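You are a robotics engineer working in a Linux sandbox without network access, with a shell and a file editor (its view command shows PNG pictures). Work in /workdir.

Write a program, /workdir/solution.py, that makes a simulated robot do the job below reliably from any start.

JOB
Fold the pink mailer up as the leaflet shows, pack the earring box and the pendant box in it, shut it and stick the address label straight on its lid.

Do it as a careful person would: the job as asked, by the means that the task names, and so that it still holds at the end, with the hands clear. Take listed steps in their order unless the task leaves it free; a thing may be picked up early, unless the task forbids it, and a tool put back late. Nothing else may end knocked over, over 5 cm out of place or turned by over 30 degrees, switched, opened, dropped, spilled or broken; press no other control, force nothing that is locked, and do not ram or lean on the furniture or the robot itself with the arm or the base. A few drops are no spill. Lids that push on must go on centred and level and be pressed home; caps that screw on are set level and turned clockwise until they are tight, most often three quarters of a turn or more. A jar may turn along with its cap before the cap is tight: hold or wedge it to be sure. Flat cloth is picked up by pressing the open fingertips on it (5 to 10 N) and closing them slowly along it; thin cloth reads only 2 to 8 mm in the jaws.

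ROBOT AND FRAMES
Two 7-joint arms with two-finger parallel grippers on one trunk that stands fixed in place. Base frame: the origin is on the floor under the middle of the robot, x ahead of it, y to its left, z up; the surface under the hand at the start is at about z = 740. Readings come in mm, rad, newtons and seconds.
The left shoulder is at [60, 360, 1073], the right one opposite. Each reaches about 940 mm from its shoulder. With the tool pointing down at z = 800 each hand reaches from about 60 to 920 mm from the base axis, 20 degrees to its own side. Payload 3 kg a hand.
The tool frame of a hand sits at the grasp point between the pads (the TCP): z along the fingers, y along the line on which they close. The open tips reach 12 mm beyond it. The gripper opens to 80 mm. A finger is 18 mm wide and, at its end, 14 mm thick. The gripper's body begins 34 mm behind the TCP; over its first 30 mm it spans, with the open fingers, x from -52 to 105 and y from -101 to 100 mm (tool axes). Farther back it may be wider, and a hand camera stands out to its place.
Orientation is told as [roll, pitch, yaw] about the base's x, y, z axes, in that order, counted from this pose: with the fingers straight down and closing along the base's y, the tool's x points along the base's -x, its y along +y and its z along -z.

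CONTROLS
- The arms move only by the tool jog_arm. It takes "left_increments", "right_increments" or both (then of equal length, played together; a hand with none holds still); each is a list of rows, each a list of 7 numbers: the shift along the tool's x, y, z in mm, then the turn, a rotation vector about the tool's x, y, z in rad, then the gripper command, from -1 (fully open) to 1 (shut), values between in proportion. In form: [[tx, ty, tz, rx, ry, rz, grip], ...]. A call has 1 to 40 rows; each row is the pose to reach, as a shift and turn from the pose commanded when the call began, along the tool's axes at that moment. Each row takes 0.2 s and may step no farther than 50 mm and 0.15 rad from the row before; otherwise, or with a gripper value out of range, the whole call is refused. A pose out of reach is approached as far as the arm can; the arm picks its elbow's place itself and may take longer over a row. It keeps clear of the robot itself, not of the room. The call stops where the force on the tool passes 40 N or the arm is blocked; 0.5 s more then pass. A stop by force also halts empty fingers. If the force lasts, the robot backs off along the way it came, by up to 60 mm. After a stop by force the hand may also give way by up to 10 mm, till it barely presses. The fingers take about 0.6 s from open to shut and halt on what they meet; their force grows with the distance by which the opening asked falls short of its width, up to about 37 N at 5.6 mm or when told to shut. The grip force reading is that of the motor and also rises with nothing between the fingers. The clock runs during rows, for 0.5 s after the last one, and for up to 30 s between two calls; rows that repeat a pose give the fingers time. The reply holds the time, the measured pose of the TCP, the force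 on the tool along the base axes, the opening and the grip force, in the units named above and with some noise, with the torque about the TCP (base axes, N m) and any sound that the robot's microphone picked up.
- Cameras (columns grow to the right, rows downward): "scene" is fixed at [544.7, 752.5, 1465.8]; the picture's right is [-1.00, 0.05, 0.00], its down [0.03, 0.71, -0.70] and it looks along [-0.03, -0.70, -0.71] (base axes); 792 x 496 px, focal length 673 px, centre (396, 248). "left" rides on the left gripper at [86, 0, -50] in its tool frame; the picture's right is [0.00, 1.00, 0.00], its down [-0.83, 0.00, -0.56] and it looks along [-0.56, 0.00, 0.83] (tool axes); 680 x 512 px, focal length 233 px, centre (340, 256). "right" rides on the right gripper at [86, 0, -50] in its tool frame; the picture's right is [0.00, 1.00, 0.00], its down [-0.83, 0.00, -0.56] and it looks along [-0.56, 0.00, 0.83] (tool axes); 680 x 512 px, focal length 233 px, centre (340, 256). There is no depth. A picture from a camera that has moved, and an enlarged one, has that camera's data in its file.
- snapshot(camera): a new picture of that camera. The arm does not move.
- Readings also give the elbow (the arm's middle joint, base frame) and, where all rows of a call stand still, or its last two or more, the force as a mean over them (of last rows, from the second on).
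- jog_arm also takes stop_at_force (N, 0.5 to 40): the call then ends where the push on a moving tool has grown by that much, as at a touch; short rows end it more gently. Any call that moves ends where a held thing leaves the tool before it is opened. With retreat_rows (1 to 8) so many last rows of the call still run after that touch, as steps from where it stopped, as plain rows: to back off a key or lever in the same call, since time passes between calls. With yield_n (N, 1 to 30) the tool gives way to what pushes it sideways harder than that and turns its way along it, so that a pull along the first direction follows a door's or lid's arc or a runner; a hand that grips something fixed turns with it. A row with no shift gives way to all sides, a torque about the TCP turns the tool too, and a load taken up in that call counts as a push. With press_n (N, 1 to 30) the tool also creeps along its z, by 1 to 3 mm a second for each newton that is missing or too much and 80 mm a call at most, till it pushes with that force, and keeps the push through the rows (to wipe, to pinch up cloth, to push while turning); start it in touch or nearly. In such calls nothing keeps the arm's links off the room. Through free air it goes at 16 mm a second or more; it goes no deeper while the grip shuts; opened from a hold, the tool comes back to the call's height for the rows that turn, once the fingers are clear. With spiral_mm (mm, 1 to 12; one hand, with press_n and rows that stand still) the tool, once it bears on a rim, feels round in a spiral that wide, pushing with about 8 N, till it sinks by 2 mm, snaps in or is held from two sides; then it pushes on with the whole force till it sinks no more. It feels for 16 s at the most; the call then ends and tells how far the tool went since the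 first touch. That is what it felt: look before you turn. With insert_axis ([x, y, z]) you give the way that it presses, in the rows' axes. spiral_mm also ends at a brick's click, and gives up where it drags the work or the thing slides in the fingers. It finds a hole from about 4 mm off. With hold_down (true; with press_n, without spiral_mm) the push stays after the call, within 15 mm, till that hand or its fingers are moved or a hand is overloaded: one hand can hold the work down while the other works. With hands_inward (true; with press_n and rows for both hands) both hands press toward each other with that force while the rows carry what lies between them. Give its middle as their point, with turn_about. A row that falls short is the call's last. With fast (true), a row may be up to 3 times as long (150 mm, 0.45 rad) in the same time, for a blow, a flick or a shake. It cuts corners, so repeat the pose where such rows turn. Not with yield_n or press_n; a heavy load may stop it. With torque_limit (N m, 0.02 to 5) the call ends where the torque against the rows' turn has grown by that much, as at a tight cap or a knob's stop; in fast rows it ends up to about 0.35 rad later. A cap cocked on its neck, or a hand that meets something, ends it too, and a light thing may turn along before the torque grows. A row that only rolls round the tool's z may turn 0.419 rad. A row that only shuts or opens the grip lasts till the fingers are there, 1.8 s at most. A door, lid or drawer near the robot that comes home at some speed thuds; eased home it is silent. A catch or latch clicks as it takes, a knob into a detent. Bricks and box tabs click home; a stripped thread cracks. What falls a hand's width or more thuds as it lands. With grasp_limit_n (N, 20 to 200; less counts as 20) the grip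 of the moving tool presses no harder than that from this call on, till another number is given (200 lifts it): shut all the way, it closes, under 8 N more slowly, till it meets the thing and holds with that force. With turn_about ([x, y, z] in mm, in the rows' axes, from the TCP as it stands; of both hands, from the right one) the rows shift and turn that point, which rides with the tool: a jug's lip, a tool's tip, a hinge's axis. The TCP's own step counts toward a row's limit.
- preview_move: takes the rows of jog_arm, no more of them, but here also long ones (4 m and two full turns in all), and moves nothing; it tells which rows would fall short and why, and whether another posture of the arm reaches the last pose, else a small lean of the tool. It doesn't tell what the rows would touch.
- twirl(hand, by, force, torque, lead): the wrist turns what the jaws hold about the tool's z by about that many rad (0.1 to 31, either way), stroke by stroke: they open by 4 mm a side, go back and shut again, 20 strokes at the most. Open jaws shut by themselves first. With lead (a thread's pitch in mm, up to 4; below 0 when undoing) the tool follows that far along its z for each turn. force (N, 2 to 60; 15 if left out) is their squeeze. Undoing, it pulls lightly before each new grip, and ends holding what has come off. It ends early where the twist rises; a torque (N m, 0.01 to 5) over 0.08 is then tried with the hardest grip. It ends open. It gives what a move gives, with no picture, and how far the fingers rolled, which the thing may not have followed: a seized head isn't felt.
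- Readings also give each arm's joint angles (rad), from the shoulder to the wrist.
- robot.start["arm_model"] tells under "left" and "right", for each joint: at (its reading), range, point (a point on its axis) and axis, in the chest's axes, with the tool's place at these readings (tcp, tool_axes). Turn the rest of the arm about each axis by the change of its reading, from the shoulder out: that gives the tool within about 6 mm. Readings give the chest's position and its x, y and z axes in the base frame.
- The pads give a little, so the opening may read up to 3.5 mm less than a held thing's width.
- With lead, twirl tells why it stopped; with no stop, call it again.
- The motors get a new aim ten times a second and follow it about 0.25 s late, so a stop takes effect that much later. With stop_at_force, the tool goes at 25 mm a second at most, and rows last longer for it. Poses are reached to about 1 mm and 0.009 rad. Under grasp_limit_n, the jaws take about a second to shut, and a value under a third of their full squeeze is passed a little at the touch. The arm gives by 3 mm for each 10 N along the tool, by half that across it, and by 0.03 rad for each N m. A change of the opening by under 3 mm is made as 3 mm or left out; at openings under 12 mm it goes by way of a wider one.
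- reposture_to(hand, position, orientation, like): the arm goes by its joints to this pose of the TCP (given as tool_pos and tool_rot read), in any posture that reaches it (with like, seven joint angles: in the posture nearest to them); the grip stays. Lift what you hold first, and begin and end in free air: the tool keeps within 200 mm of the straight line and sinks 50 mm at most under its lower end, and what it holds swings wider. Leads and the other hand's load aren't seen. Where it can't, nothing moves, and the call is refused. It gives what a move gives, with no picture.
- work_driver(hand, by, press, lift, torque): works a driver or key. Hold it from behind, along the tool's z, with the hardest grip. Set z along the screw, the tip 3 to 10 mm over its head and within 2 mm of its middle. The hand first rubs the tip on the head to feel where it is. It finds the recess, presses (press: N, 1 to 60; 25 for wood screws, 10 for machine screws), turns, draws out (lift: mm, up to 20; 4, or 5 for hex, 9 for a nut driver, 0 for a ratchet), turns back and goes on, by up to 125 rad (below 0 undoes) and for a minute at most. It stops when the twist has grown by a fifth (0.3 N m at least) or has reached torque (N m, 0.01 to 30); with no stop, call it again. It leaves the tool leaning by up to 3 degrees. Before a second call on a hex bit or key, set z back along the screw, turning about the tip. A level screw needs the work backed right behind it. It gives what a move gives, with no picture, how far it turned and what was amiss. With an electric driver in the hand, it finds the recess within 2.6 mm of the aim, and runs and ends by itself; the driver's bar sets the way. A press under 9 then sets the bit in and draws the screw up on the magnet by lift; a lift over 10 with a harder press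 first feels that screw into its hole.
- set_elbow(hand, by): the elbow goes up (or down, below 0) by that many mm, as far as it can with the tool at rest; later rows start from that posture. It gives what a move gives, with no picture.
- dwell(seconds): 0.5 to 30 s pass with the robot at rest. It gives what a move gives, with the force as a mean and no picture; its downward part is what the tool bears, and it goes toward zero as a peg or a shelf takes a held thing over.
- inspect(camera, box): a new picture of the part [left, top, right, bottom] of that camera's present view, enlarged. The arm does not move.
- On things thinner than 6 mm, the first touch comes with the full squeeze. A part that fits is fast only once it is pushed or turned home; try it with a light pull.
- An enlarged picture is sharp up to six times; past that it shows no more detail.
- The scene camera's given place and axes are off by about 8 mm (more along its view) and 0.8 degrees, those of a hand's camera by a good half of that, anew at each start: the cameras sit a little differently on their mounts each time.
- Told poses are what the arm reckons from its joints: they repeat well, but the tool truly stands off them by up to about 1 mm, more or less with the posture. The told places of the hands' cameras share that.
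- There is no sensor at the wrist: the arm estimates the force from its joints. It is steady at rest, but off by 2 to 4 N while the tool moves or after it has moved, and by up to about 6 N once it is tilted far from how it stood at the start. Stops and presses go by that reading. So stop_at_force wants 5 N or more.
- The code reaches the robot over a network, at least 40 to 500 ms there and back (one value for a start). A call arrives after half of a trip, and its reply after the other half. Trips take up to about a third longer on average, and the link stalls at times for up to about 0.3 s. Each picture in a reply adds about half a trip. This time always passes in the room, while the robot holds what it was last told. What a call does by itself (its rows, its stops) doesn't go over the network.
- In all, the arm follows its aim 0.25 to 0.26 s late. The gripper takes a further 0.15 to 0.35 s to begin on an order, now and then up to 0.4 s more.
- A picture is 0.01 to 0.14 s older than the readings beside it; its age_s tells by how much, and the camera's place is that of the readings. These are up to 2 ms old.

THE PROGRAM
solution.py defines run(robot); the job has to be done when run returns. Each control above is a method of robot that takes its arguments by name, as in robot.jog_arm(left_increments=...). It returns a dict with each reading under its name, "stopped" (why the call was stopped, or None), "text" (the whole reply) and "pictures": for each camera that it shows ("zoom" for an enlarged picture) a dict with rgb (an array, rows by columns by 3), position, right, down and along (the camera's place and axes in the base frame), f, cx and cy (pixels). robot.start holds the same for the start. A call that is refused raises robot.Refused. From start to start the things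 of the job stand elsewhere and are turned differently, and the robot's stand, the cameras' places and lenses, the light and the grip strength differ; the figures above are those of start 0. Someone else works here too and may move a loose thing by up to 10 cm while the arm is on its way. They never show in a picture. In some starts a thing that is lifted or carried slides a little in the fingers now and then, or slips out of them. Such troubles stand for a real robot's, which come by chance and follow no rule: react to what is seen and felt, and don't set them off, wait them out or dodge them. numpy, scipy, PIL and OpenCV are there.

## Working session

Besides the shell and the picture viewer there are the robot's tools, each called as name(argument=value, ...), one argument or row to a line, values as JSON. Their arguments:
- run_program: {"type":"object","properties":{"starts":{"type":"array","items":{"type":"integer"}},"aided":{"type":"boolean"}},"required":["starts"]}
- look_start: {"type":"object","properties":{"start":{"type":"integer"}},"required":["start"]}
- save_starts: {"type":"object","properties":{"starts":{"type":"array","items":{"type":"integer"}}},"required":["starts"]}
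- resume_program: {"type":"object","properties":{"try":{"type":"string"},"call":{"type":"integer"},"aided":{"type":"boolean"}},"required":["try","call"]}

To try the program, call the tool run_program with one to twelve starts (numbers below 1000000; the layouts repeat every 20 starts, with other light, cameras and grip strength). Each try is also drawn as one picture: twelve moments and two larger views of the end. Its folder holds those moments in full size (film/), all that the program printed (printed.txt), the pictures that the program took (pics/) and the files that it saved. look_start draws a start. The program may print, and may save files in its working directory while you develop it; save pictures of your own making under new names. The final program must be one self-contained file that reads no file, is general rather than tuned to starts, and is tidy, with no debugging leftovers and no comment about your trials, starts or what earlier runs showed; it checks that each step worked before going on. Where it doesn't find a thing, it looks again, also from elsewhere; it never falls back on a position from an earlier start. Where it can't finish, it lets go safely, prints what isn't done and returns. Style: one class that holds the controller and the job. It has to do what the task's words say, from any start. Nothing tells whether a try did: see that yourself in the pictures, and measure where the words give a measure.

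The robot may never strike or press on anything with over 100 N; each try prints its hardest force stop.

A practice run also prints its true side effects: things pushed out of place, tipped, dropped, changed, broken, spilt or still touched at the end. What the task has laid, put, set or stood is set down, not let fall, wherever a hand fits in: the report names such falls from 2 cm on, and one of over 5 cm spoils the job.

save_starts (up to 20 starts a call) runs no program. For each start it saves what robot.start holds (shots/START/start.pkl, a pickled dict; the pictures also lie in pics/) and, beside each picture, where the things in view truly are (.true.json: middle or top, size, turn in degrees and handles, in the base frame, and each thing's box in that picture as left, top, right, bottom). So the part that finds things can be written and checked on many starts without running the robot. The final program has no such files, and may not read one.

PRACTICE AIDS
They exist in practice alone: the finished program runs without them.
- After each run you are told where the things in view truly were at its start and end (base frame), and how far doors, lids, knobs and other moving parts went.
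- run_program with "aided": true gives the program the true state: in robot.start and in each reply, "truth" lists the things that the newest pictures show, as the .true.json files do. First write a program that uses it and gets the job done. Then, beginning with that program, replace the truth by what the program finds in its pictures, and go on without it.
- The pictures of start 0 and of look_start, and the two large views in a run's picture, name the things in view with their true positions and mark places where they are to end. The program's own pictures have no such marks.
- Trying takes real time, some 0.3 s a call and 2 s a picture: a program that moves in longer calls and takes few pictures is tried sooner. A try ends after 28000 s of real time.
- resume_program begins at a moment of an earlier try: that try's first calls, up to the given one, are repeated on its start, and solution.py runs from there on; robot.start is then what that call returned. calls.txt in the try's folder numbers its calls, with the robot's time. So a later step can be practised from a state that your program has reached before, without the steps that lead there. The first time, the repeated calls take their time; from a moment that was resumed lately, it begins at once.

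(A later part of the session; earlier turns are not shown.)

```bash
cd /workdir && ./lv 75_0 | sed -E 's/ (lwt|liw|rwt|riw)=[^ ]+//g' ; ./lv 75_0 'm#.*(stick_label|press_label)' 170 | sed -E 's/ [a-z_:0-9,]+,([a-z_]+:[0-9]+) / \1 /' | tail -42 | cut -c1-125
```

```text
=== 14 fold the tuck flap and the right lid wing #342 t=712
 L#345 fold_tuck_and_wing:1111 l sh0.92 (518.0,35.0,-90.1)±0.2 err[-0. -1. -0.1] tilt0
 L#356 fold_tuck_and_wing:1122 r sh0.60 (520.5,36.7,-89.9)±0.4 err[0.5 0.7 0.1] tilt0 tf*=57±12/60
 L#364 fold_wing:1107,fold_tuck_and_wing:1123 r sh0.96 (520.2,36.6,-90.0)±0.3 err[0.2 0.6 0. ] tilt0 low=83±2/90 rlw*=96±4/94
=== 15 fold the left lid wing #364 t=778
 L#380 fold_wing:1107,fold_left_wing:1133 l sh0.97 (517.9,36.5,-89.2)±0.3 err[1.9 0.5 0.8] tilt0 llw*=88±5/94 rlw=97±3/94
=== 16 shut the lid #383 t=823
 L#387 shut_lid:1141 l sh0.96 (518.7,36.0,-89.4)±0.3 err[0.7 0. 0.6] tilt0 tf*=54±1/54 llw=87±3/94 low=87±2/90 rlw=99±2/94
 L#403 shut_lid:1159 l sh0.93 (520.3,36.4,-89.2)±0.3 err[-0.7 -0.6 -0.2] tilt0 l*=90±0/92 tf=92±3/88
=== 17 stick the label on #404 t=875
 F#409 close_in:816,peel_label:1169,stick_label:1191 label [504.1 -295.3 -115. 75. 0. ] err [0.1 -0.3 0. ]
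 F#412 close_in:824,peel_label:1169,stick_label:1191 label [504.1 -295.9 -115.2 75. 0. ] err [0.1 -0.9 -0.2]
 F#415 close_in:824,peel_label:1169,stick_label:1191 label [504.3 -295.8 -115.3 75. 0. ] err [0.3 -0.8 -0.3]
 L#422 stick_label:1194 l sh0.93 (521.0,36.6,-89.6)±0.2 err[-0. -0.4 -0.6] tilt0
 L#425 stick_label:1196 l sh0.82 (521.2,36.6,-89.1)±0.2 err[0.2 -0.4 -0.1] tilt0 tf=93±3/88
 SLIP 427 {'x': -0.9, 'y': 6.9, 'z': 0.0, 'yaw': -0.1, 'pitch': -0.0}
=== 18 press the label down #438 t=951
 L#441 press_label:1216 l sh0.95 (521.2,35.5,-89.3)±0.3 err[0.2 -0.5 -0.3] tilt0 tf=93±3/88
 L#460 press_label:1223 l sh0.94 (522.1,34.3,-89.3)±0.2 err[0.1 0.3 -0.3] tilt0 tf=94±3/88
 F#462 press_label:1225 label [520.7 13.7 -88.9 64.5 0. ] err [0.7 -0.3 0.1]
PRINT The mailer is folded, packed, shut and labelled.
mounts {'left': array([1.2, 1.7, -1.5, -0. , 0.4, 0.5]), 'right': array([2.5, -1.2, 0.1, -0.2, -0.5, 0.3])} t=991
 m#406 stick_label:1190 l[-60. 130. 230.] e[1.3 -0.2 -0.1] a0.3 F[-3 0 0] g80.1 oF[0 1 1] q7:0.83 
 m#406 stick_label:1190 l[-60. 130. 230.] e[1.3 -0.2 -0.1] a0.3 F[-3 0 0] g80.1 oF[0 1 1] q7:0.83 
 m#407 stick_label:1191 r[0. 0. 240.] e[-0.7 -0.5 0.6] a0.2 F[0 0 0] g79.5 oF[-2 0 1] q4:0.58 
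 m#410 stick_label:1191 r[0. 30. 170.] e[-0.2 -0.4 0.6] a0.3 F[0 1 2] g79.5 oF[-2 0 1] q4:0.56 
 m#413 stick_label:1191 r[-61.6 -61.5 102.9] e[-0.3 -0.3 0.6] a0.3 F[-1 0 4] g39.5 oF[-1 0 0] q4:0.89 
 m#416 stick_label:1191 r[-8. -27. 82.] e[-0.5 -0.9 0.2] a0.3 F[-2 0 3] g39.5 oF[-1 0 0] q4:0.79 
 m#417 stick_label:1191 r[-8. -27. 82.] e[-1.7 -2.3 6.3] a0.8 F[2 -7 22] g0.3 oF[-2 0 1] q4:0.79 
 m#418 stick_label:1191 r[-8. -19. 138.] e[-0.4 -0.1 0.6] a0.1 F[-1 -1 2] g0.3 oF[-1 0 0] q4:0.76 
 m#419 stick_label:1191 r[-8. -19. 168.] e[-0.6 -0.7 0.3] a0.1 F[-1 0 2] g0.3 oF[-2 0 0] q4:0.74 
 m#420 stick_label:1193 l[21. 90. 200.] e[1.5 -0.3 0. ] a0.3 F[-1 0 1] g80.1 oF[-1 1 3] q7:0.96 
 m#423 stick_label:1195 r[13. -7. 130.] e[-0.8 0.3 0.4] a0.2 F[-1 1 4] g0.3 oF[-2 0 1] q2:0.97 
 m#428 stick_label:1200 r[14. -30.8 83.9] e[-0.5 -0. 0.3] a0.3 F[0 1 4] g0.3 oF[-2 1 1] q2:0.91 
 m#429 stick_label:1202 l[21. 23. 74.] e[0.5 -0.1 -0.6] a0.3 F[-2 -1 3] g0.0 oF[0 2 3] q7:0.83 
 m#430 stick_label:1204 l[21. 23. 62.5] e[0.8 -0.3 5.1] a0.3 F[-5 -6 14] g0.0 oF[0 4 2] q7:0.83 
 m#431 stick_label:1205 r[14. -27.6 87.7] e[-0.1 -0.3 0.6] a0.2 F[0 2 3] g16.2 oF[-4 -6 14] q2:0.91 
 m#432 stick_label:1206 r[6. -55.6 87.7] e[-0.1 -0.6 1.1] a0.2 F[0 2 2] g16.2 oF[-4 -5 14] q2:0.93 
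 m#433 stick_label:1207 r[-4. -75.6 102.7] e[0. -0.4 0.8] a0.2 F[0 2 3] g16.2 oF[-3 -5 14] q2:0.95 
 m#434 stick_label:1208 r[0. -120. 200.] e[-0.3 -0. 0.5] a0.2 F[0 0 3] g16.2 oF[-4 -4 13] q4:1.18 
 m#435 stick_label:1209 l[21. 23. 80.] e[1. -0.5 -0. ] a0.3 F[-2 -2 0] g0.0 oF[0 0 3] q7:0.84 
 m#436 stick_label:1210 l[-100. 100. 170.] e[0.7 -0.7 -0.1] a0.3 F[-1 -1 0] g0.0 oF[0 -1 4] q7:0.69 
 m#437 stick_label:1211 r[150. -60. 240.] e[0.1 -0.6 0.6] a0.3 F[-1 1 2] g16.2 oF[-2 -1 0] q4:0.77 
 m#438 stick_label:1212 r[330. 480. 260.] e[-0.7 -0.6 0.7] a0.2 F[0 1 0] g16.2 oF[-2 -1 1] q4:0.48 
 m#439 press_label:1215 l[21. 40. 170.] e[0.3 0.3 0.2] a0.3 F[-3 0 1] g79.8 oF[0 1 0] q7:1.01 
 m#442 press_label:1218 l[21. 12. 80.] e[0.8 -0.1 -0.3] a0.6 F[-2 -1 2] g0.0 oF[0 1 0] q4:0.97 
 m#443 press_label:1219 l[21. 12. 67.] e[0.3 -0. 0.1] a0.6 F[-2 0 2] g0.0 oF[0 1 0] q4:0.97 
 m#444 press_label:1220 l[21. 12. 58.] e[1. -0.2 5.3] a0.5 F[-5 -4 13] g0.0 oF[0 1 0] q4:0.97 
 m#445 press_label:1221 l[21. 12. 80.] e[0.8 -0.2 0.1] a0.6 F[-2 0 0] g0.0 oF[0 1 0] q4:0.97 
 m#446 press_label:1218 l[21. -4. 80.] e[0.6 0.5 0.1] a0.6 F[-2 1 1] g0.0 oF[0 1 0] q4:0.92 
 m#447 press_label:1219 l[21. -4. 67.] e[0.9 0.1 -0.2] a0.6 F[-1 0 2] g0.0 oF[0 1 0] q4:0.92 
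 m#448 press_label:1220 l[21. -4. 58.] e[1.4 0.3 4.5] a0.5 F[-4 -3 11] g0.0 oF[0 1 0] q4:0.93 
 m#449 press_label:1221 l[21. -4. 80.] e[0.3 0.1 -0.1] a0.6 F[-1 0 0] g0.0 oF[0 1 -1] q4:0.92 
 m#450 press_label:1218 l[21. -18. 80.] e[1.5 -0.6 0. ] a0.6 F[-2 1 1] g0.0 oF[0 1 -1] q4:0.88 
 m#451 press_label:1219 l[21. -18. 67.] e[1.4 -0.6 -0.1] a0.5 F[-3 0 3] g0.0 oF[0 2 -1] q4:0.88 
 m#452 press_label:1220 l[21. -18. 58.] e[0.8 -0.2 3.8] a0.5 F[-5 -3 11] g0.0 oF[0 1 -1] q4:0.88 
 m#453 press_label:1221 l[21. -18. 80.] e[0.5 -0.2 -0.1] a0.5 F[-1 -1 0] g0.0 oF[0 1 -1] q4:0.88 
 m#454 press_label:1218 l[21. -31. 80.] e[1.3 -0.3 0. ] a0.5 F[-2 2 1] g0.0 oF[0 1 -1] q4:0.84 
 m#455 press_label:1219 l[21. -31. 67.] e[0.4 0.2 -0.4] a0.6 F[-2 0 1] g0.0 oF[0 1 0] q4:0.84 
 m#456 press_label:1220 l[21. -31. 58.] e[1.5 0.3 3.1] a0.5 F[-4 -3 9] g0.0 oF[0 1 0] q4:0.85 
 m#457 press_label:1221 l[21. -31. 80.] e[1.3 0. 0.1] a0.6 F[-1 0 0] g0.0 oF[0 1 -1] q4:0.84 
 m#458 press_label:1222 l[21. 40. 170.] e[0.3 0.4 0.1] a0.5 F[-2 -2 0] g80.1 oF[0 1 0] q7:1.02 
 m#464 press_label:1226 l[-330. 480. 260.] e[-0.3 0.1 0.6] a0.4 F[-1 0 1] g80.1 oF[0 0 0] q4:0.48 
 m#464 press_label:1226 l[-330. 480. 260.] e[-0.3 0.1 0.6] a0.4 F[-1 0 1] g80.1 oF[0 0 0] q4:0.48 
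```

```bash
cd /workdir; wc -l src/*; cat mk2; cat src/a_head.py
```

```text
  185 src/a_head.py
  217 src/b_vision.py
  139 src/c_poses.py
  691 src/d_job.py
   78 src/dev.py
 1310 total
#!/usr/bin/env python3
"""./mk2 final | ./mk2 [LAST] | ./mk2 RUN_START FIRST [LAST]"""
import sys,pickle,glob
src=''.join(open(f).read() for f in sorted(glob.glob('src/[a-d]_*.py'))); a=sys.argv[1:]
X=''
if a[:1]==['x']: a=a[1:]; X=open('/tmp/x.py').read()
if a!=['final']:
    r,first,last=None,0,99
    if len(a)==1: last=int(a[0])
    elif a:
        run,st=a[0].split('_'); d=f'runs/{int(run):03d}_start{st}'; first=int(a[1]); r=pickle.load(open(d+'/states.pkl','rb'))[first]; print('resume',d[5:],'call',r[0])
        if len(a)>2: last=int(a[2])
    src+=f'\nRESUME={r!r}\nFIRST,LAST={first},{last}\n'+open('src/dev.py').read()+X
compile(src,'s','exec'); open('solution.py','w').write(src)
"""Fold the pink mailer, pack the two jewellery boxes, shut it and stick the label on.

Work is planned in the frame of the thing at hand: u to its right, v to its back and z up from
the table, in mm and degrees.  A pose is (fingertip, tool axes) or (fingertip, tool axes, opening).
Things are found by fitting their outlines to the hand cameras' pictures.
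"""
import re
from contextlib import suppress

import cv2
import numpy as np
from scipy.spatial.transform import Rotation

LEFT, RIGHT = "left", "right"
HAND = {-1: LEFT, 1: RIGHT}
X, Y, Z = np.eye(3)
TABLE = 740.0
TIP = 12.0                      # the fingertips' reach beyond the TCP
FACING = -90.0                  # yaw of a thing whose front faces the robot
FLAT_TOOL = np.diag([-1.0, 1.0, -1.0])
LOWEST_YAW = {LEFT: -262.0, RIGHT: -88.0}   # each wrist reaches one full turn from here


class Trouble(Exception):
    """A step did not go as planned."""


class Stopped(Trouble):
    """A hand met more force than the arm allows."""


# ---------------------------------------------------------------- geometry

def vec(*values):
    return np.array(values, float)


def sin(degrees):
    return np.sin(np.radians(degrees))


def cos(degrees):
    return np.cos(np.radians(degrees))


def heading(degrees):
    return vec(cos(degrees), sin(degrees))


def turn(axis, degrees):
    return Rotation.from_rotvec(vec(*axis) * np.radians(degrees)).as_matrix()


def span(first, last, step):
    """Even steps from first to last, both included."""
    return np.linspace(first, last, int(np.ceil(abs(last - first) / step)) + 1)


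def tool(fingers, camera):
    """Tool axes from the way the fingers point and the side that the camera is on."""
    z = vec(*fingers) / np.linalg.norm(fingers)
    x = vec(*camera) - z * (z @ camera)
    x /= np.linalg.norm(x)
    return np.c_[x, np.cross(z, x), z]


DOWN = tool(-Z, -Y)             # fingers down, closing along u, camera to the front


def split(hand, axes):
    """Tool axes as a tilt and a yaw within the wrist's range, for blending orientations."""
    normal = np.cross(-Z, axes[:, 2])
    size = np.linalg.norm(normal)
    tilt = normal * np.arctan2(size, -axes[2, 2]) / max(size, 1e-9)
    level = Rotation.from_rotvec(-tilt).as_matrix() @ axes @ FLAT_TOOL
    lowest = np.radians(LOWEST_YAW[hand])
    return np.r_[tilt, (np.arctan2(level[1, 0], level[0, 0]) - lowest) % (2 * np.pi) + lowest]


def join(parts):
    return (Rotation.from_rotvec(parts[:3]) * Rotation.from_rotvec(Z * parts[3])).as_matrix() @ FLAT_TOOL


# ---------------------------------------------------------------- shapes
# A shape is a tree of flat panels, name -> (parent, point on the hinge, hinge axis, outline).
# Its state holds the first panel's x, y, z, yaw and pitch, and an angle for each hinge.

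def rectangle(u0, u1, v0, v1):
    return [(u0, v0), (u1, v0), (u1, v1), (u0, v1)]


def shape(name, colour, thickness, panels):
    """Adds each panel's sides, which of them are bare cut edges, and points along them."""
    sides, rims = {}, {}
    for key, (*_, outline) in panels.items():
        hinges = [(point, axis) for other, (parent, point, axis, _) in panels.items() if parent and key in (other, parent)]
        corners = np.c_[outline, np.zeros(len(outline))]
        sides[key], rim = [], []
        for a, b in zip(corners, np.roll(corners, -1, 0)):
            cut = bool(hinges) and all(np.abs(np.cross([a - point, b - point], axis)).max() > 1 for point, axis in hinges)
            length = np.linalg.norm(b - a)
            count = max(1, int(length / 4))
            sides[key].append(cut)
            rim += [np.r_[a + (b - a) * (k + 0.5) / count, (b - a) / length, cut] for k in range(count)]
        rims[key] = np.array(rim)
    return dict(name=name, colour=colour, half=thickness / 2, panels=panels, cuts=sides, rims=rims)


def slab(name, colour, width, length, thickness):
    outline = rectangle(-width / 2, width / 2, -length / 2, length / 2)
    return dict(shape(name, colour, thickness, {"base": (None, None, None, outline)}), width=width)


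def part(side, name):
    return f"{HAND[side]} {name}"


def mailer_panels():
    ear = [(80, 58), (130, 58), (130, 97.3), (105, 111.5), (80, 113.3)]
    wing = [(73, 117), (79, 118), (93, 125), (105.5, 135.5), (124.5, 161), (124.5, 195.5), (73, 213.5)]
    tuck = [(68, 221), (68, 253), (66, 261), (61, 268.5), (54, 273.3), (46, 275)]
    panels = {
        "base": (None, None, None, rectangle(-83, 83, -54.4, 54.4)),
        "front wall": ("base", -54.4 * Y, -X, rectangle(-80, 80, -115.5, -54.4)),
        "back wall": ("base", 54.4 * Y, X, rectangle(-80, 80, 54.4, 116)),
        "lid": ("back wall", 116 * Y, X, rectangle(-73, 73, 116, 220.5)),
        "tuck flap": ("lid", 221 * Y, X, tuck + [(-u, v) for u, v in tuck[::-1]]),
    }
    for side in HAND:
        for name, parent, hinge, outline in (
                ("front ear", "front wall", 80, [(u, -v) for u, v in ear]),
                ("back ear", "back wall", 80, ear),
                ("lid wing", "lid", 73, wing),
                ("outer wall", "base", 83, rectangle(83, 144, -55.7, 55.7)),
                ("wall top", part(side, "outer wall"), 144, rectangle(144, 150.7, -51.5, 51.5)),
                ("inner wall", part(side, "wall top"), 150.7,
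                 [(150.7, -51.5), (210.8, -48.5), (210.8, 48.5), (150.7, 51.5)])):
            panels[part(side, name)] = (parent, side * hinge * X, -side * Y, [(side * u, v) for u, v in outline])
    return panels


MAILER = shape("mailer", "pink", 3, mailer_panels())
EARRING_BOX = slab("earring box", "teal", 48, 62, 12)       # the coloured lids only
PENDANT_BOX = slab("pendant box", "purple", 44, 85, 12)
LABEL = slab("label", "white", 60, 80, 0)
LOOSE_LABEL = slab("label", "pale", 60, 80, 0)              # against the mailer or the table
FEEDER_TOP = shape("feeder", "not slate", 0, {"base": (None, None, None, rectangle(-60, 60, -14, 100))})
LABEL_PLACE = 21.0              # how far right of the lid's middle the leaflet shows the label
BOX_LID_HEIGHT = 12.0           # the middle of a jewellery box's lid over its underside
BOARD_HEIGHT, FEEDER_HEIGHT, LID_HEIGHT = 11.0, 75.0, 64.5


def middle(state):
    return vec(state["x"], state["y"], state["z"])


def placed(thing, state):
    """Axes and origin of every panel, in the base frame."""
    frames = {}
    for key, (parent, point, axis, _) in thing["panels"].items():
        if parent is None:
            frames[key] = turn(Z, state["yaw"]) @ turn(X, state.get("pitch", 0)), middle(state)
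        else:
            axes, origin = frames[parent]
            fold = turn(axis, state.get(key, 0))
            frames[key] = axes @ fold, origin + axes @ (point - fold @ point)
    return frames


def solids(thing, state):
    """The corners of every panel, in the base frame."""
    return [np.array([(u, v, z) for u, v in thing["panels"][key][3] for z in (-thing["half"], thing["half"])])
            @ axes.T + origin for key, (axes, origin) in placed(thing, state).items()]


def hand_solids(tip, axes, gap):
    """Points on the parts of a hand, a little enlarged: fingers, body, wrist and last the camera's bracket."""
    g = gap / 2
    boxes = [(-11, 11, g - 2, g + 17, -2, 22), (-12, 12, g - 2, g + 29, 20, 46),
             (-11, 11, -g - 17, 2 - g, -2, 22), (-12, 12, -g - 29, 2 - g, 20, 46),
             (-23, 23, -103, 103, 44, 125), (-52, 52, -52, 52, 120, 320), (-54, 116, -20, 20, 54, 112)]
    grids = [np.mgrid[x0:x1:5j, y0:y1:5j, -d0:-d1:5j] for x0, x1, y0, y1, d0, d1 in boxes]
    return [grid.reshape(3, -1).T @ axes.T + tip for grid in grids]
```

```bash
cd /workdir; cat src/b_vision.py src/c_poses.py
```

```text
# ---------------------------------------------------------------- vision

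# colour -> (weights of log red, green and blue; least step at an edge; level over the background)
COLOURS = {"pink": ((1, -1.5, 0.5), 0.14, 0.16), "purple": ((1, -1.5, 0.5), 0.25, 0.58),
           "teal": ((-1, 1.5, -0.5), 0.25, 0.3), "white": ((0.33, 0.33, 0.33), 0.3, -0.4),
           "pale": ((-1, 1, 0), 0.08, 0.05), "not slate": ((3.3, -1.15, -1.15), 0.5, -1.3)}


def channel(view, colour):
    return view["log"] @ np.float32(COLOURS[colour][0])


def mount(view, error):
    """Correct a view's camera by a shift (mm) and a turn (degrees) in its own axes."""
    position, axes = view["told"]
    view["position"], view["axes"] = position + axes @ error[:3], axes @ turn(error[3:], 1)


def seen_in(view, origin, axes):
    """A view with its camera told in another frame."""
    return dict(view, position=(view["position"] - origin) @ axes, axes=axes.T @ view["axes"])


def project(view, points):
    local = (points - view["position"]) @ view["axes"]
    return view["centre"] + view["f"] * local[..., :2] / np.maximum(local[..., 2:], 5)


def sample(picture, pixels):
    """Values between pixels; zero beyond the picture."""
    pixels = np.float32(np.clip(pixels, -9, 9999))
    return cv2.remap(picture, pixels[..., 0], pixels[..., 1], cv2.INTER_LINEAR)


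def fill(size, polygons, values=None):
    """Paint convex polygons in turn."""
    mask = np.zeros(size, np.uint8)
    for polygon, value in zip(polygons, values or [1] * len(polygons)):
        if len(polygon):
            cv2.fillConvexPoly(mask, cv2.convexHull(np.int32(np.round(polygon * 16))), value, cv2.LINE_8, 4)
    return np.float32(mask)


def draw(view, bodies, values=None):
    """The silhouette of convex bodies in a view."""
    ahead = [body[(body - view["position"]) @ view["axes"][:, 2] > 12] for body in bodies]
    return fill(view["log"].shape[:2], [project(view, body) for body in ahead], values)


def render(view, thing, state):
    """Where a view should show the thing's colour: its panels from far to near, less their cut edges."""
    bodies, values = [], []
    panels = zip(solids(thing, state), thing["cuts"].values())
    for solid, cuts in sorted(panels, key=lambda p: 2 * p[0][:, 2].mean() - np.linalg.norm(p[0].mean(0) - view["position"])):
        near = int((view["position"] - solid[0]) @ (solid[1] - solid[0]) > 0)
        bodies += [np.roll(solid, -2 * k, 0)[:4] for k in range(len(cuts))] + [solid[near::2]]
        values += [int(not cut) for cut in cuts] + [1]
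    return draw(view, bodies, values)


def evidence(view, colour):
    """+1 where a view shows the colour, -1 where it shows something else, 0 where it is blind."""
    level = view["background"] @ COLOURS[colour][0] + COLOURS[colour][2]
    return np.float32(np.clip((channel(view, colour) - level) * 10, -1, 1) * view["free"])


def contour(view, thing, state):
    """Points of the thing's rims at which its colour ends in a view: panels, places, outward normals."""
    mask, found = render(view, thing, state), []
    for key, (axes, origin) in placed(thing, state).items():
        rims = thing["rims"][key]
        points = rims[:, :3] @ axes.T + origin
        pixels = project(view, points)
        along = project(view, points + rims[:, 3:6] @ axes.T) - pixels
        normals = along[:, ::-1] * (1, -1) / (np.linalg.norm(along, axis=1, keepdims=True) + 1e-9)
        face = thing["half"] * axes[:, 2] * np.sign((view["position"] - origin) @ axes[:, 2])
        for outward in (normals, -normals):
            farther = ((project(view, points + face) - pixels) * outward).sum(1) > 0
            rim = points + face * np.where(farther | (rims[:, 6] > 0), 1, -1)[:, None]
            across = project(view, rim)[:, None] + outward[:, None] * vec(-3, -1.5, 1.5, 3)[:, None]
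            inside = sample(mask, across) > 0.5
            keep = inside[:, :2].all(1) & ~inside[:, 2:].any(1) & (sample(view["free"], across).min(1) > 0.9)
            found += [(key, p, n) for p, n in zip(rim[keep], outward[keep])]
    return found


def edge_offsets(picture, pixels, normals, reach, least_step):
    """How far along each normal the picture falls off, to a fraction of a pixel, and whether it does."""
    steps = np.arange(-reach - 3, reach + 3.1, 0.5)
    line = pixels[:, None] + normals[:, None] * steps[:, None]
    beside = (normals[:, ::-1] * (1, -1))[:, None]
    profile = np.mean([sample(picture, line + beside * k) for k in (-1, 0, 1)], 0)
    fall = cv2.filter2D(profile, -1, np.r_[np.ones(6), 0, -np.ones(6)][None])[:, 6:-6]
    steps = steps[6:-6]
    best = (fall * np.exp(-(steps / reach) ** 2 / 2)).argmax(1)
    window = np.take_along_axis(profile, best[:, None] + np.arange(13), 1)
    high, low = window[:, :3].mean(1), window[:, -3:].mean(1)
    share = np.clip((window[:, 1:-1] - low[:, None]) / np.maximum(high - low, 0.01)[:, None], -0.2, 1.2)
    return steps[best] + share.sum(1) / 2 - 2.75, (high - low > least_step) & (best > 0) & (best < len(steps) - 1)


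def motion(thing, state, key, panels, points):
    """How points on the given panels move for one mm or degree of a state variable."""
    if key in ("x", "y", "z"):
        return np.eye(3)["xyz".index(key)]
    if key in ("yaw", "pitch"):
        return np.radians(np.cross(Z if key == "yaw" else turn(Z, state["yaw"]) @ X, points - middle(state)))
    axes, origin = placed(thing, state)[key]
    carried = {key}
    for name, (parent, *_) in thing["panels"].items():
        if parent in carried:
            carried.add(name)
    _, point, axis, _ = thing["panels"][key]
    moves = np.array([panel in carried for panel in panels])
    return np.radians(np.cross(axes @ axis, points - origin - axes @ point)) * moves[:, None]


def fit(views, thing, guess, slack, mounts=None, reaches=(16, 10, 6, 4, 3, 3)):
    """Fit a thing's silhouette to the views, varying the state variables in slack by about that much.

    With mounts, the cameras' mounting errors are fitted too.  Returns the state, the uncertainty of
    each variable and the share of the silhouette that the worst view bears out.
    """
    keys, cameras = list(slack), list(mounts or ())
    spread = np.r_[[slack[key] for key in keys], [5, 5, 5, 0.6, 0.6, 0.6] * len(cameras)]
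    pictures = [channel(view, thing["colour"]) for view in views]
    state, change = dict(guess), np.zeros(len(spread))
    for reach in reaches:
        slopes, misses, owners = [], [], []
        for number, (view, picture) in enumerate(zip(views, pictures)):
            rim = contour(view, thing, state)
            if len(rim) < 12:
                return guess, slack, 0.0
            panels, points, normals = (np.array(column) for column in zip(*rim))
            offsets, seen = edge_offsets(picture, project(view, points), normals, reach, COLOURS[thing["colour"]][1])
            local = (points - view["position"]) @ view["axes"]
            pull = np.c_[normals, -(normals * local[:, :2]).sum(1) / local[:, 2]] * view["f"] / local[:, 2:]
            columns = [(motion(thing, state, key, panels, points) * (pull @ view["axes"].T)).sum(1) for key in keys]
            columns += [np.c_[-pull, np.radians(np.cross(pull, local))] * (view["camera"] == camera)
                        for camera in cameras]
            slopes.append(np.column_stack(columns))
            misses.append(np.where(seen, offsets, 1e3))
            owners += [number] * len(rim)
        slopes, misses, step = np.vstack(slopes), np.concatenate(misses), np.zeros(len(spread))
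        for power in (1, 1, 2, 2):
            weights = (1 + ((misses - slopes @ step) / max(0.6, reach / 6)) ** 2) ** -power * (misses < 1e3)
            normal = slopes.T @ (slopes * weights[:, None]) + np.diag(spread ** -2.0)
            step = np.linalg.solve(normal, slopes.T @ (weights * misses) - change / spread ** 2)
        change += step
        state.update({key: guess.get(key, 0) + delta for key, delta in zip(keys, change)})
        for camera, error in zip(cameras, change[len(keys):].reshape(-1, 6)):
            mounts[camera] = error.copy()
            for view in views:
                if view["camera"] == camera:
                    mount(view, error)
    borne_out = np.bincount(owners, np.abs(misses - slopes @ step) < 1.5) / np.bincount(owners)
    return state, dict(zip(keys, np.sqrt(np.diag(np.linalg.inv(normal))))), borne_out.min()


def scan(views, thing, state, key, angles):
    """The hinge angle at which the silhouette agrees best with the views; ties go to the expected one."""
    pictures = [evidence(view, thing["colour"]) for view in views]

    def score(angle):
        agreement = sum((render(view, thing, {**state, key: angle}) * picture).sum() for view, picture in zip(views, pictures))
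        return agreement - 2 * abs(angle - state[key])
    return max([state[key], *angles], key=score)


def search(view, thing, guess, reach, turns, surround=None):
    """The best place for a thing within reach of a guess, from a top view of what the camera sees."""
    cell, size = 3.0, 110 if thing is MAILER else 45
    eye, level = view["position"], guess["z"] + thing["half"]
    count = size + int(reach / cell)
    grid = np.stack(np.meshgrid(*[np.arange(-count, count + 1) * cell] * 2, [level]), -1)[:, :, 0]
    ground = sample(evidence(view, (surround or thing)["colour"]), project(view, grid + (guess["x"], guess["y"], 0)))

    def shadow(body, state):
        cast = [eye + (points - eye) * (level - eye[2]) / np.minimum(points[:, 2:] - eye[2], -20)
                for points in solids(body, state)]
        return fill((2 * size + 1,) * 2, [(points[:, :2] - (state["x"], state["y"])) / cell + size for points in cast])

    best = -np.inf, guess
    for yaw in guess["yaw"] + turns:
        state = dict(guess, yaw=yaw)
        inside = shadow(thing, state)
        around = (shadow(surround, state) if surround else cv2.dilate(inside, np.ones((9, 9)))) * (1 - inside)
        scores = cv2.matchTemplate(ground, inside / inside.sum() - around / around.sum(), cv2.TM_CCORR)
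        _, score, _, (column, row) = cv2.minMaxLoc(scores)
        if score > best[0]:
            best = score, dict(state, x=guess["x"] + (column + size - count) * cell,
                               y=guess["y"] + (row + size - count) * cell)
    return best


def locate(view, thing, guess, reach, **slack):
    """A jewellery box or the label at a guess, else within reach of it; None if it is not there."""
    slack = dict(x=15, y=15, yaw=15, **slack)
    state, _, share = fit([view], thing, guess, slack)
    if share < 0.75:
        turns = np.arange(-180, 180, 5) if thing is LABEL else np.arange(-90, 90, 5)
        guess = search(view, thing, guess, reach, turns, FEEDER_TOP if thing is LABEL else None)[1]
        state, _, share = max((state, _, share), fit([view], thing, guess, slack), key=lambda found: found[2])
    return state if share > 0.45 else None


def table_edge(views):
    """The x at which the darker floor gives way to the table."""
    grid = np.stack(np.meshgrid(range(250, 450), range(-450, 450, 4), [TABLE]), -1)[:, :, 0]
    rise = 0
    for view in views:
        pixels = project(view, grid)
        light, seen = sample(view["log"], pixels).mean(2), sample(view["free"], pixels) > 0.9
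        rise += (np.clip(light[:, 4:] - light[:, :-4], -0.3, 0.3) * seen[:, 4:] * seen[:, :-4]).sum(0)
    return 252.0 + rise.argmax()


# ---------------------------------------------------------------- hand poses on the mailer

CORNER = vec(83, 1.5)           # an outer wall's hinge, as (distance from the middle, height)


def sink(axes):
    """How far a tilted fingertip reaches below its middle."""
    return 8.5 * abs(axes[2, 0])


def finger_face(hinge, outward, camera, lean, gap=0):
    """Poses that put a shut finger's back, or an open hand's outer pad, so far out from a hinge and up."""
    tilt = turn(np.cross(outward, Z), lean)
    middle = hinge + tilt @ outward * (-gap / 2 if gap else 13)
    return lambda out, up: (middle + outward * out + Z * up, tilt @ tool(-Z, camera), gap)


def flap_arc(reach, bite, angle):
    """Where a finger's face carries a flap at this angle, the edge lying bite above the fingertip."""
    point = reach * heading(angle) - (0, bite) if angle < 90 else (reach - bite) * heading(angle)
    return point + 1.5 * heading(angle - 90) + (0, 1.5)


def ear_axes(side, end, wall, ear):
    """The foot of an ear's hinge, the way up the hinge and the way along the ear; end is -1 at the front."""
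    up, inward = vec(0, end * cos(wall), sin(wall)), vec(0, -end * sin(wall), cos(wall))
    return vec(side * 80, end * 54.4, 1.5), up, side * X * cos(ear) + inward * sin(ear)


def front_ear_pinch(side, wall, ear, out=0):
    foot, up, along = ear_axes(side, -1, wall, ear)
    return foot + up * (39 + out) + along * 40, tool(-up, along)


def back_ear_pinch(wall, ear, out=0):
    foot, up, along = ear_axes(1, 1, wall, ear)
    away = up * cos(38) + along * sin(38)
    return foot + up * 39 + along * 35 + away * out, tool(-away, along)


def back_ear_push(ear, out=0):
    """The open hand's inner finger against the right ear of the standing back wall."""
    foot, up, along = ear_axes(1, 1, 90, ear)
    axes, normal = turn(X, 20) @ DOWN, vec(sin(ear), cos(ear), 0)
    clear = 1.5 + out + 9 * abs(axes[:, 0] @ normal) + 7 * abs(axes[:, 1] @ normal)
    return foot + up * 38 + along * 40 + normal * clear + 47 * X, axes, 80


def roll_pose(side, wall, curl, gap, v, pitch, out=0):
    """The inner pad carries the inner wall's edge, with the outer wall and the curl at these angles."""
    joint = CORNER + 61 * heading(wall) + 6.7 * heading(wall + curl / 2)
    angle, axes = wall + curl, turn(X, pitch) @ DOWN
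    if angle < 90:
        pad = joint + 59.5 * heading(angle) + (14, -12)
    elif angle < 180:
        pad = joint + 47.5 * heading(angle) + (14, 0)
    else:
        pad = joint + 33.5 * heading(angle)
    s, z = pad + 1.5 * heading(angle - 90) + (gap / 2 + out, sink(axes) * (angle > 90))
    return vec(side * s, v, z), axes, gap


def roll_path(side, keys, v, pitch):
    """Roll poses through keys of (outer wall, curl, opening)."""
    poses = []
    for first, last in zip(keys, keys[1:]):
        wall, curl, gap = np.abs(vec(*last) - first)
        count = int(np.ceil(max(2 * wall + curl, gap) / 7))
        poses += [roll_pose(side, *key, v, pitch) for key in np.linspace(first, last, count + 1)[1:]]
    return poses


def wall_push(side, wall, height, gap, lean, out=0):
    """The outer pad on an outer wall, so far up from its hinge, with the hand leaning outward."""
    pad = CORNER + height * heading(wall)
    if wall < 90 - lean:
        pad += 8 * heading(wall) - 8 * heading(90 - lean)
    s, z = pad + 1.5 * heading(wall - 90) - heading(-lean) * gap / 2 + (out, 0)
    return vec(side * s, -10, z), turn(Y, side * lean) @ turn(X, 6) @ DOWN, gap


def flap_push(hinge, flat, angle, reach, axes):
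    """Shut fingertips on the outside of a flap of the upright lid, which folds toward the front."""
    along, normal = flat * cos(angle) - Y * sin(angle), flat * sin(angle) + Y * cos(angle)
    clear = 1.5 + 9 * abs(axes[:, 0] @ normal) + 14 * abs(axes[:, 1] @ normal)
    return hinge + along * reach + normal * clear, axes, 0


def wing_push(side, angle):
    tilt, swing = np.interp(angle, [0, 90, 160], [55, 47, 26]), np.interp(angle, [0, 160], [-15, 25])
    away = vec(side * cos(swing) * cos(tilt), -sin(swing) * cos(tilt), sin(tilt))
    return flap_push(vec(side * 73, 55, 122), side * X, angle, 36, tool(-away, -Z))


def tuck_push(angle):
    reach = np.interp(angle, [90, 130], [36, 44])
    return flap_push(vec(35, 55, 168), Z, angle, reach, turn(Y, 8) @ tool(-Z, X))


def lid_corner_pinch(out=0):
    away = vec(-sin(55), 0, cos(55))
    return vec(-60, 55, 146) + away * out, tool(-away, -X)


def upright(angle):
    """The way that tips from straight up toward the front by an angle."""
    return vec(0, -sin(angle), cos(angle))


def tuck_pinch(angle, out=0):
    return vec(20, 55, 168) + upright(angle) * (36 + out), tool(-upright(angle), X)


def lid_straddle(lid, tuck, lean, on_lid=False):
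    """The open hand over the lid's front crease: the front finger on the tuck flap, or the rear one on the lid."""
    gap, reach = 44, 36
    crease, across = vec(0, 54.6, 63) + 105 * upright(lid), upright(lean + 90)
    if on_lid:
        tip = crease - reach * upright(lid) + 1.5 * upright(lid - 90) + across * gap / 2
    else:
        beyond = 14 * (lid + tuck - lean < 90)
        tip = (crease + 1.5 * upright(lid + tuck - 90) + (reach + beyond) * upright(lid + tuck)
               - across * (gap / 2 + beyond))
    return tip, tool(-upright(lean), X), gap


LABEL_TILT = turn(X, -40)       # the label's axes in the pinch, its held end up and to the front
LABEL_AWAY = LABEL_TILT @ vec(-sin(50), -cos(50), 0)
LABEL_AXES = tool(-LABEL_AWAY, LABEL_TILT @ vec(cos(50), -sin(50), 0))
LABEL_HOLD = vec(8, 27, 0)      # the label's middle from the fingertips, in the label's axes


def label_pinch(tip, slip):
    """The pose that has a label that slipped in the pinch where a well held one would be with this fingertip."""
    back = LABEL_TILT @ turn(Z, -slip["yaw"])
    return (tip + LABEL_TILT @ LABEL_HOLD - back @ (LABEL_HOLD + vec(slip["x"], slip["y"], 0)),
            back @ LABEL_TILT.T @ LABEL_AXES)
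```

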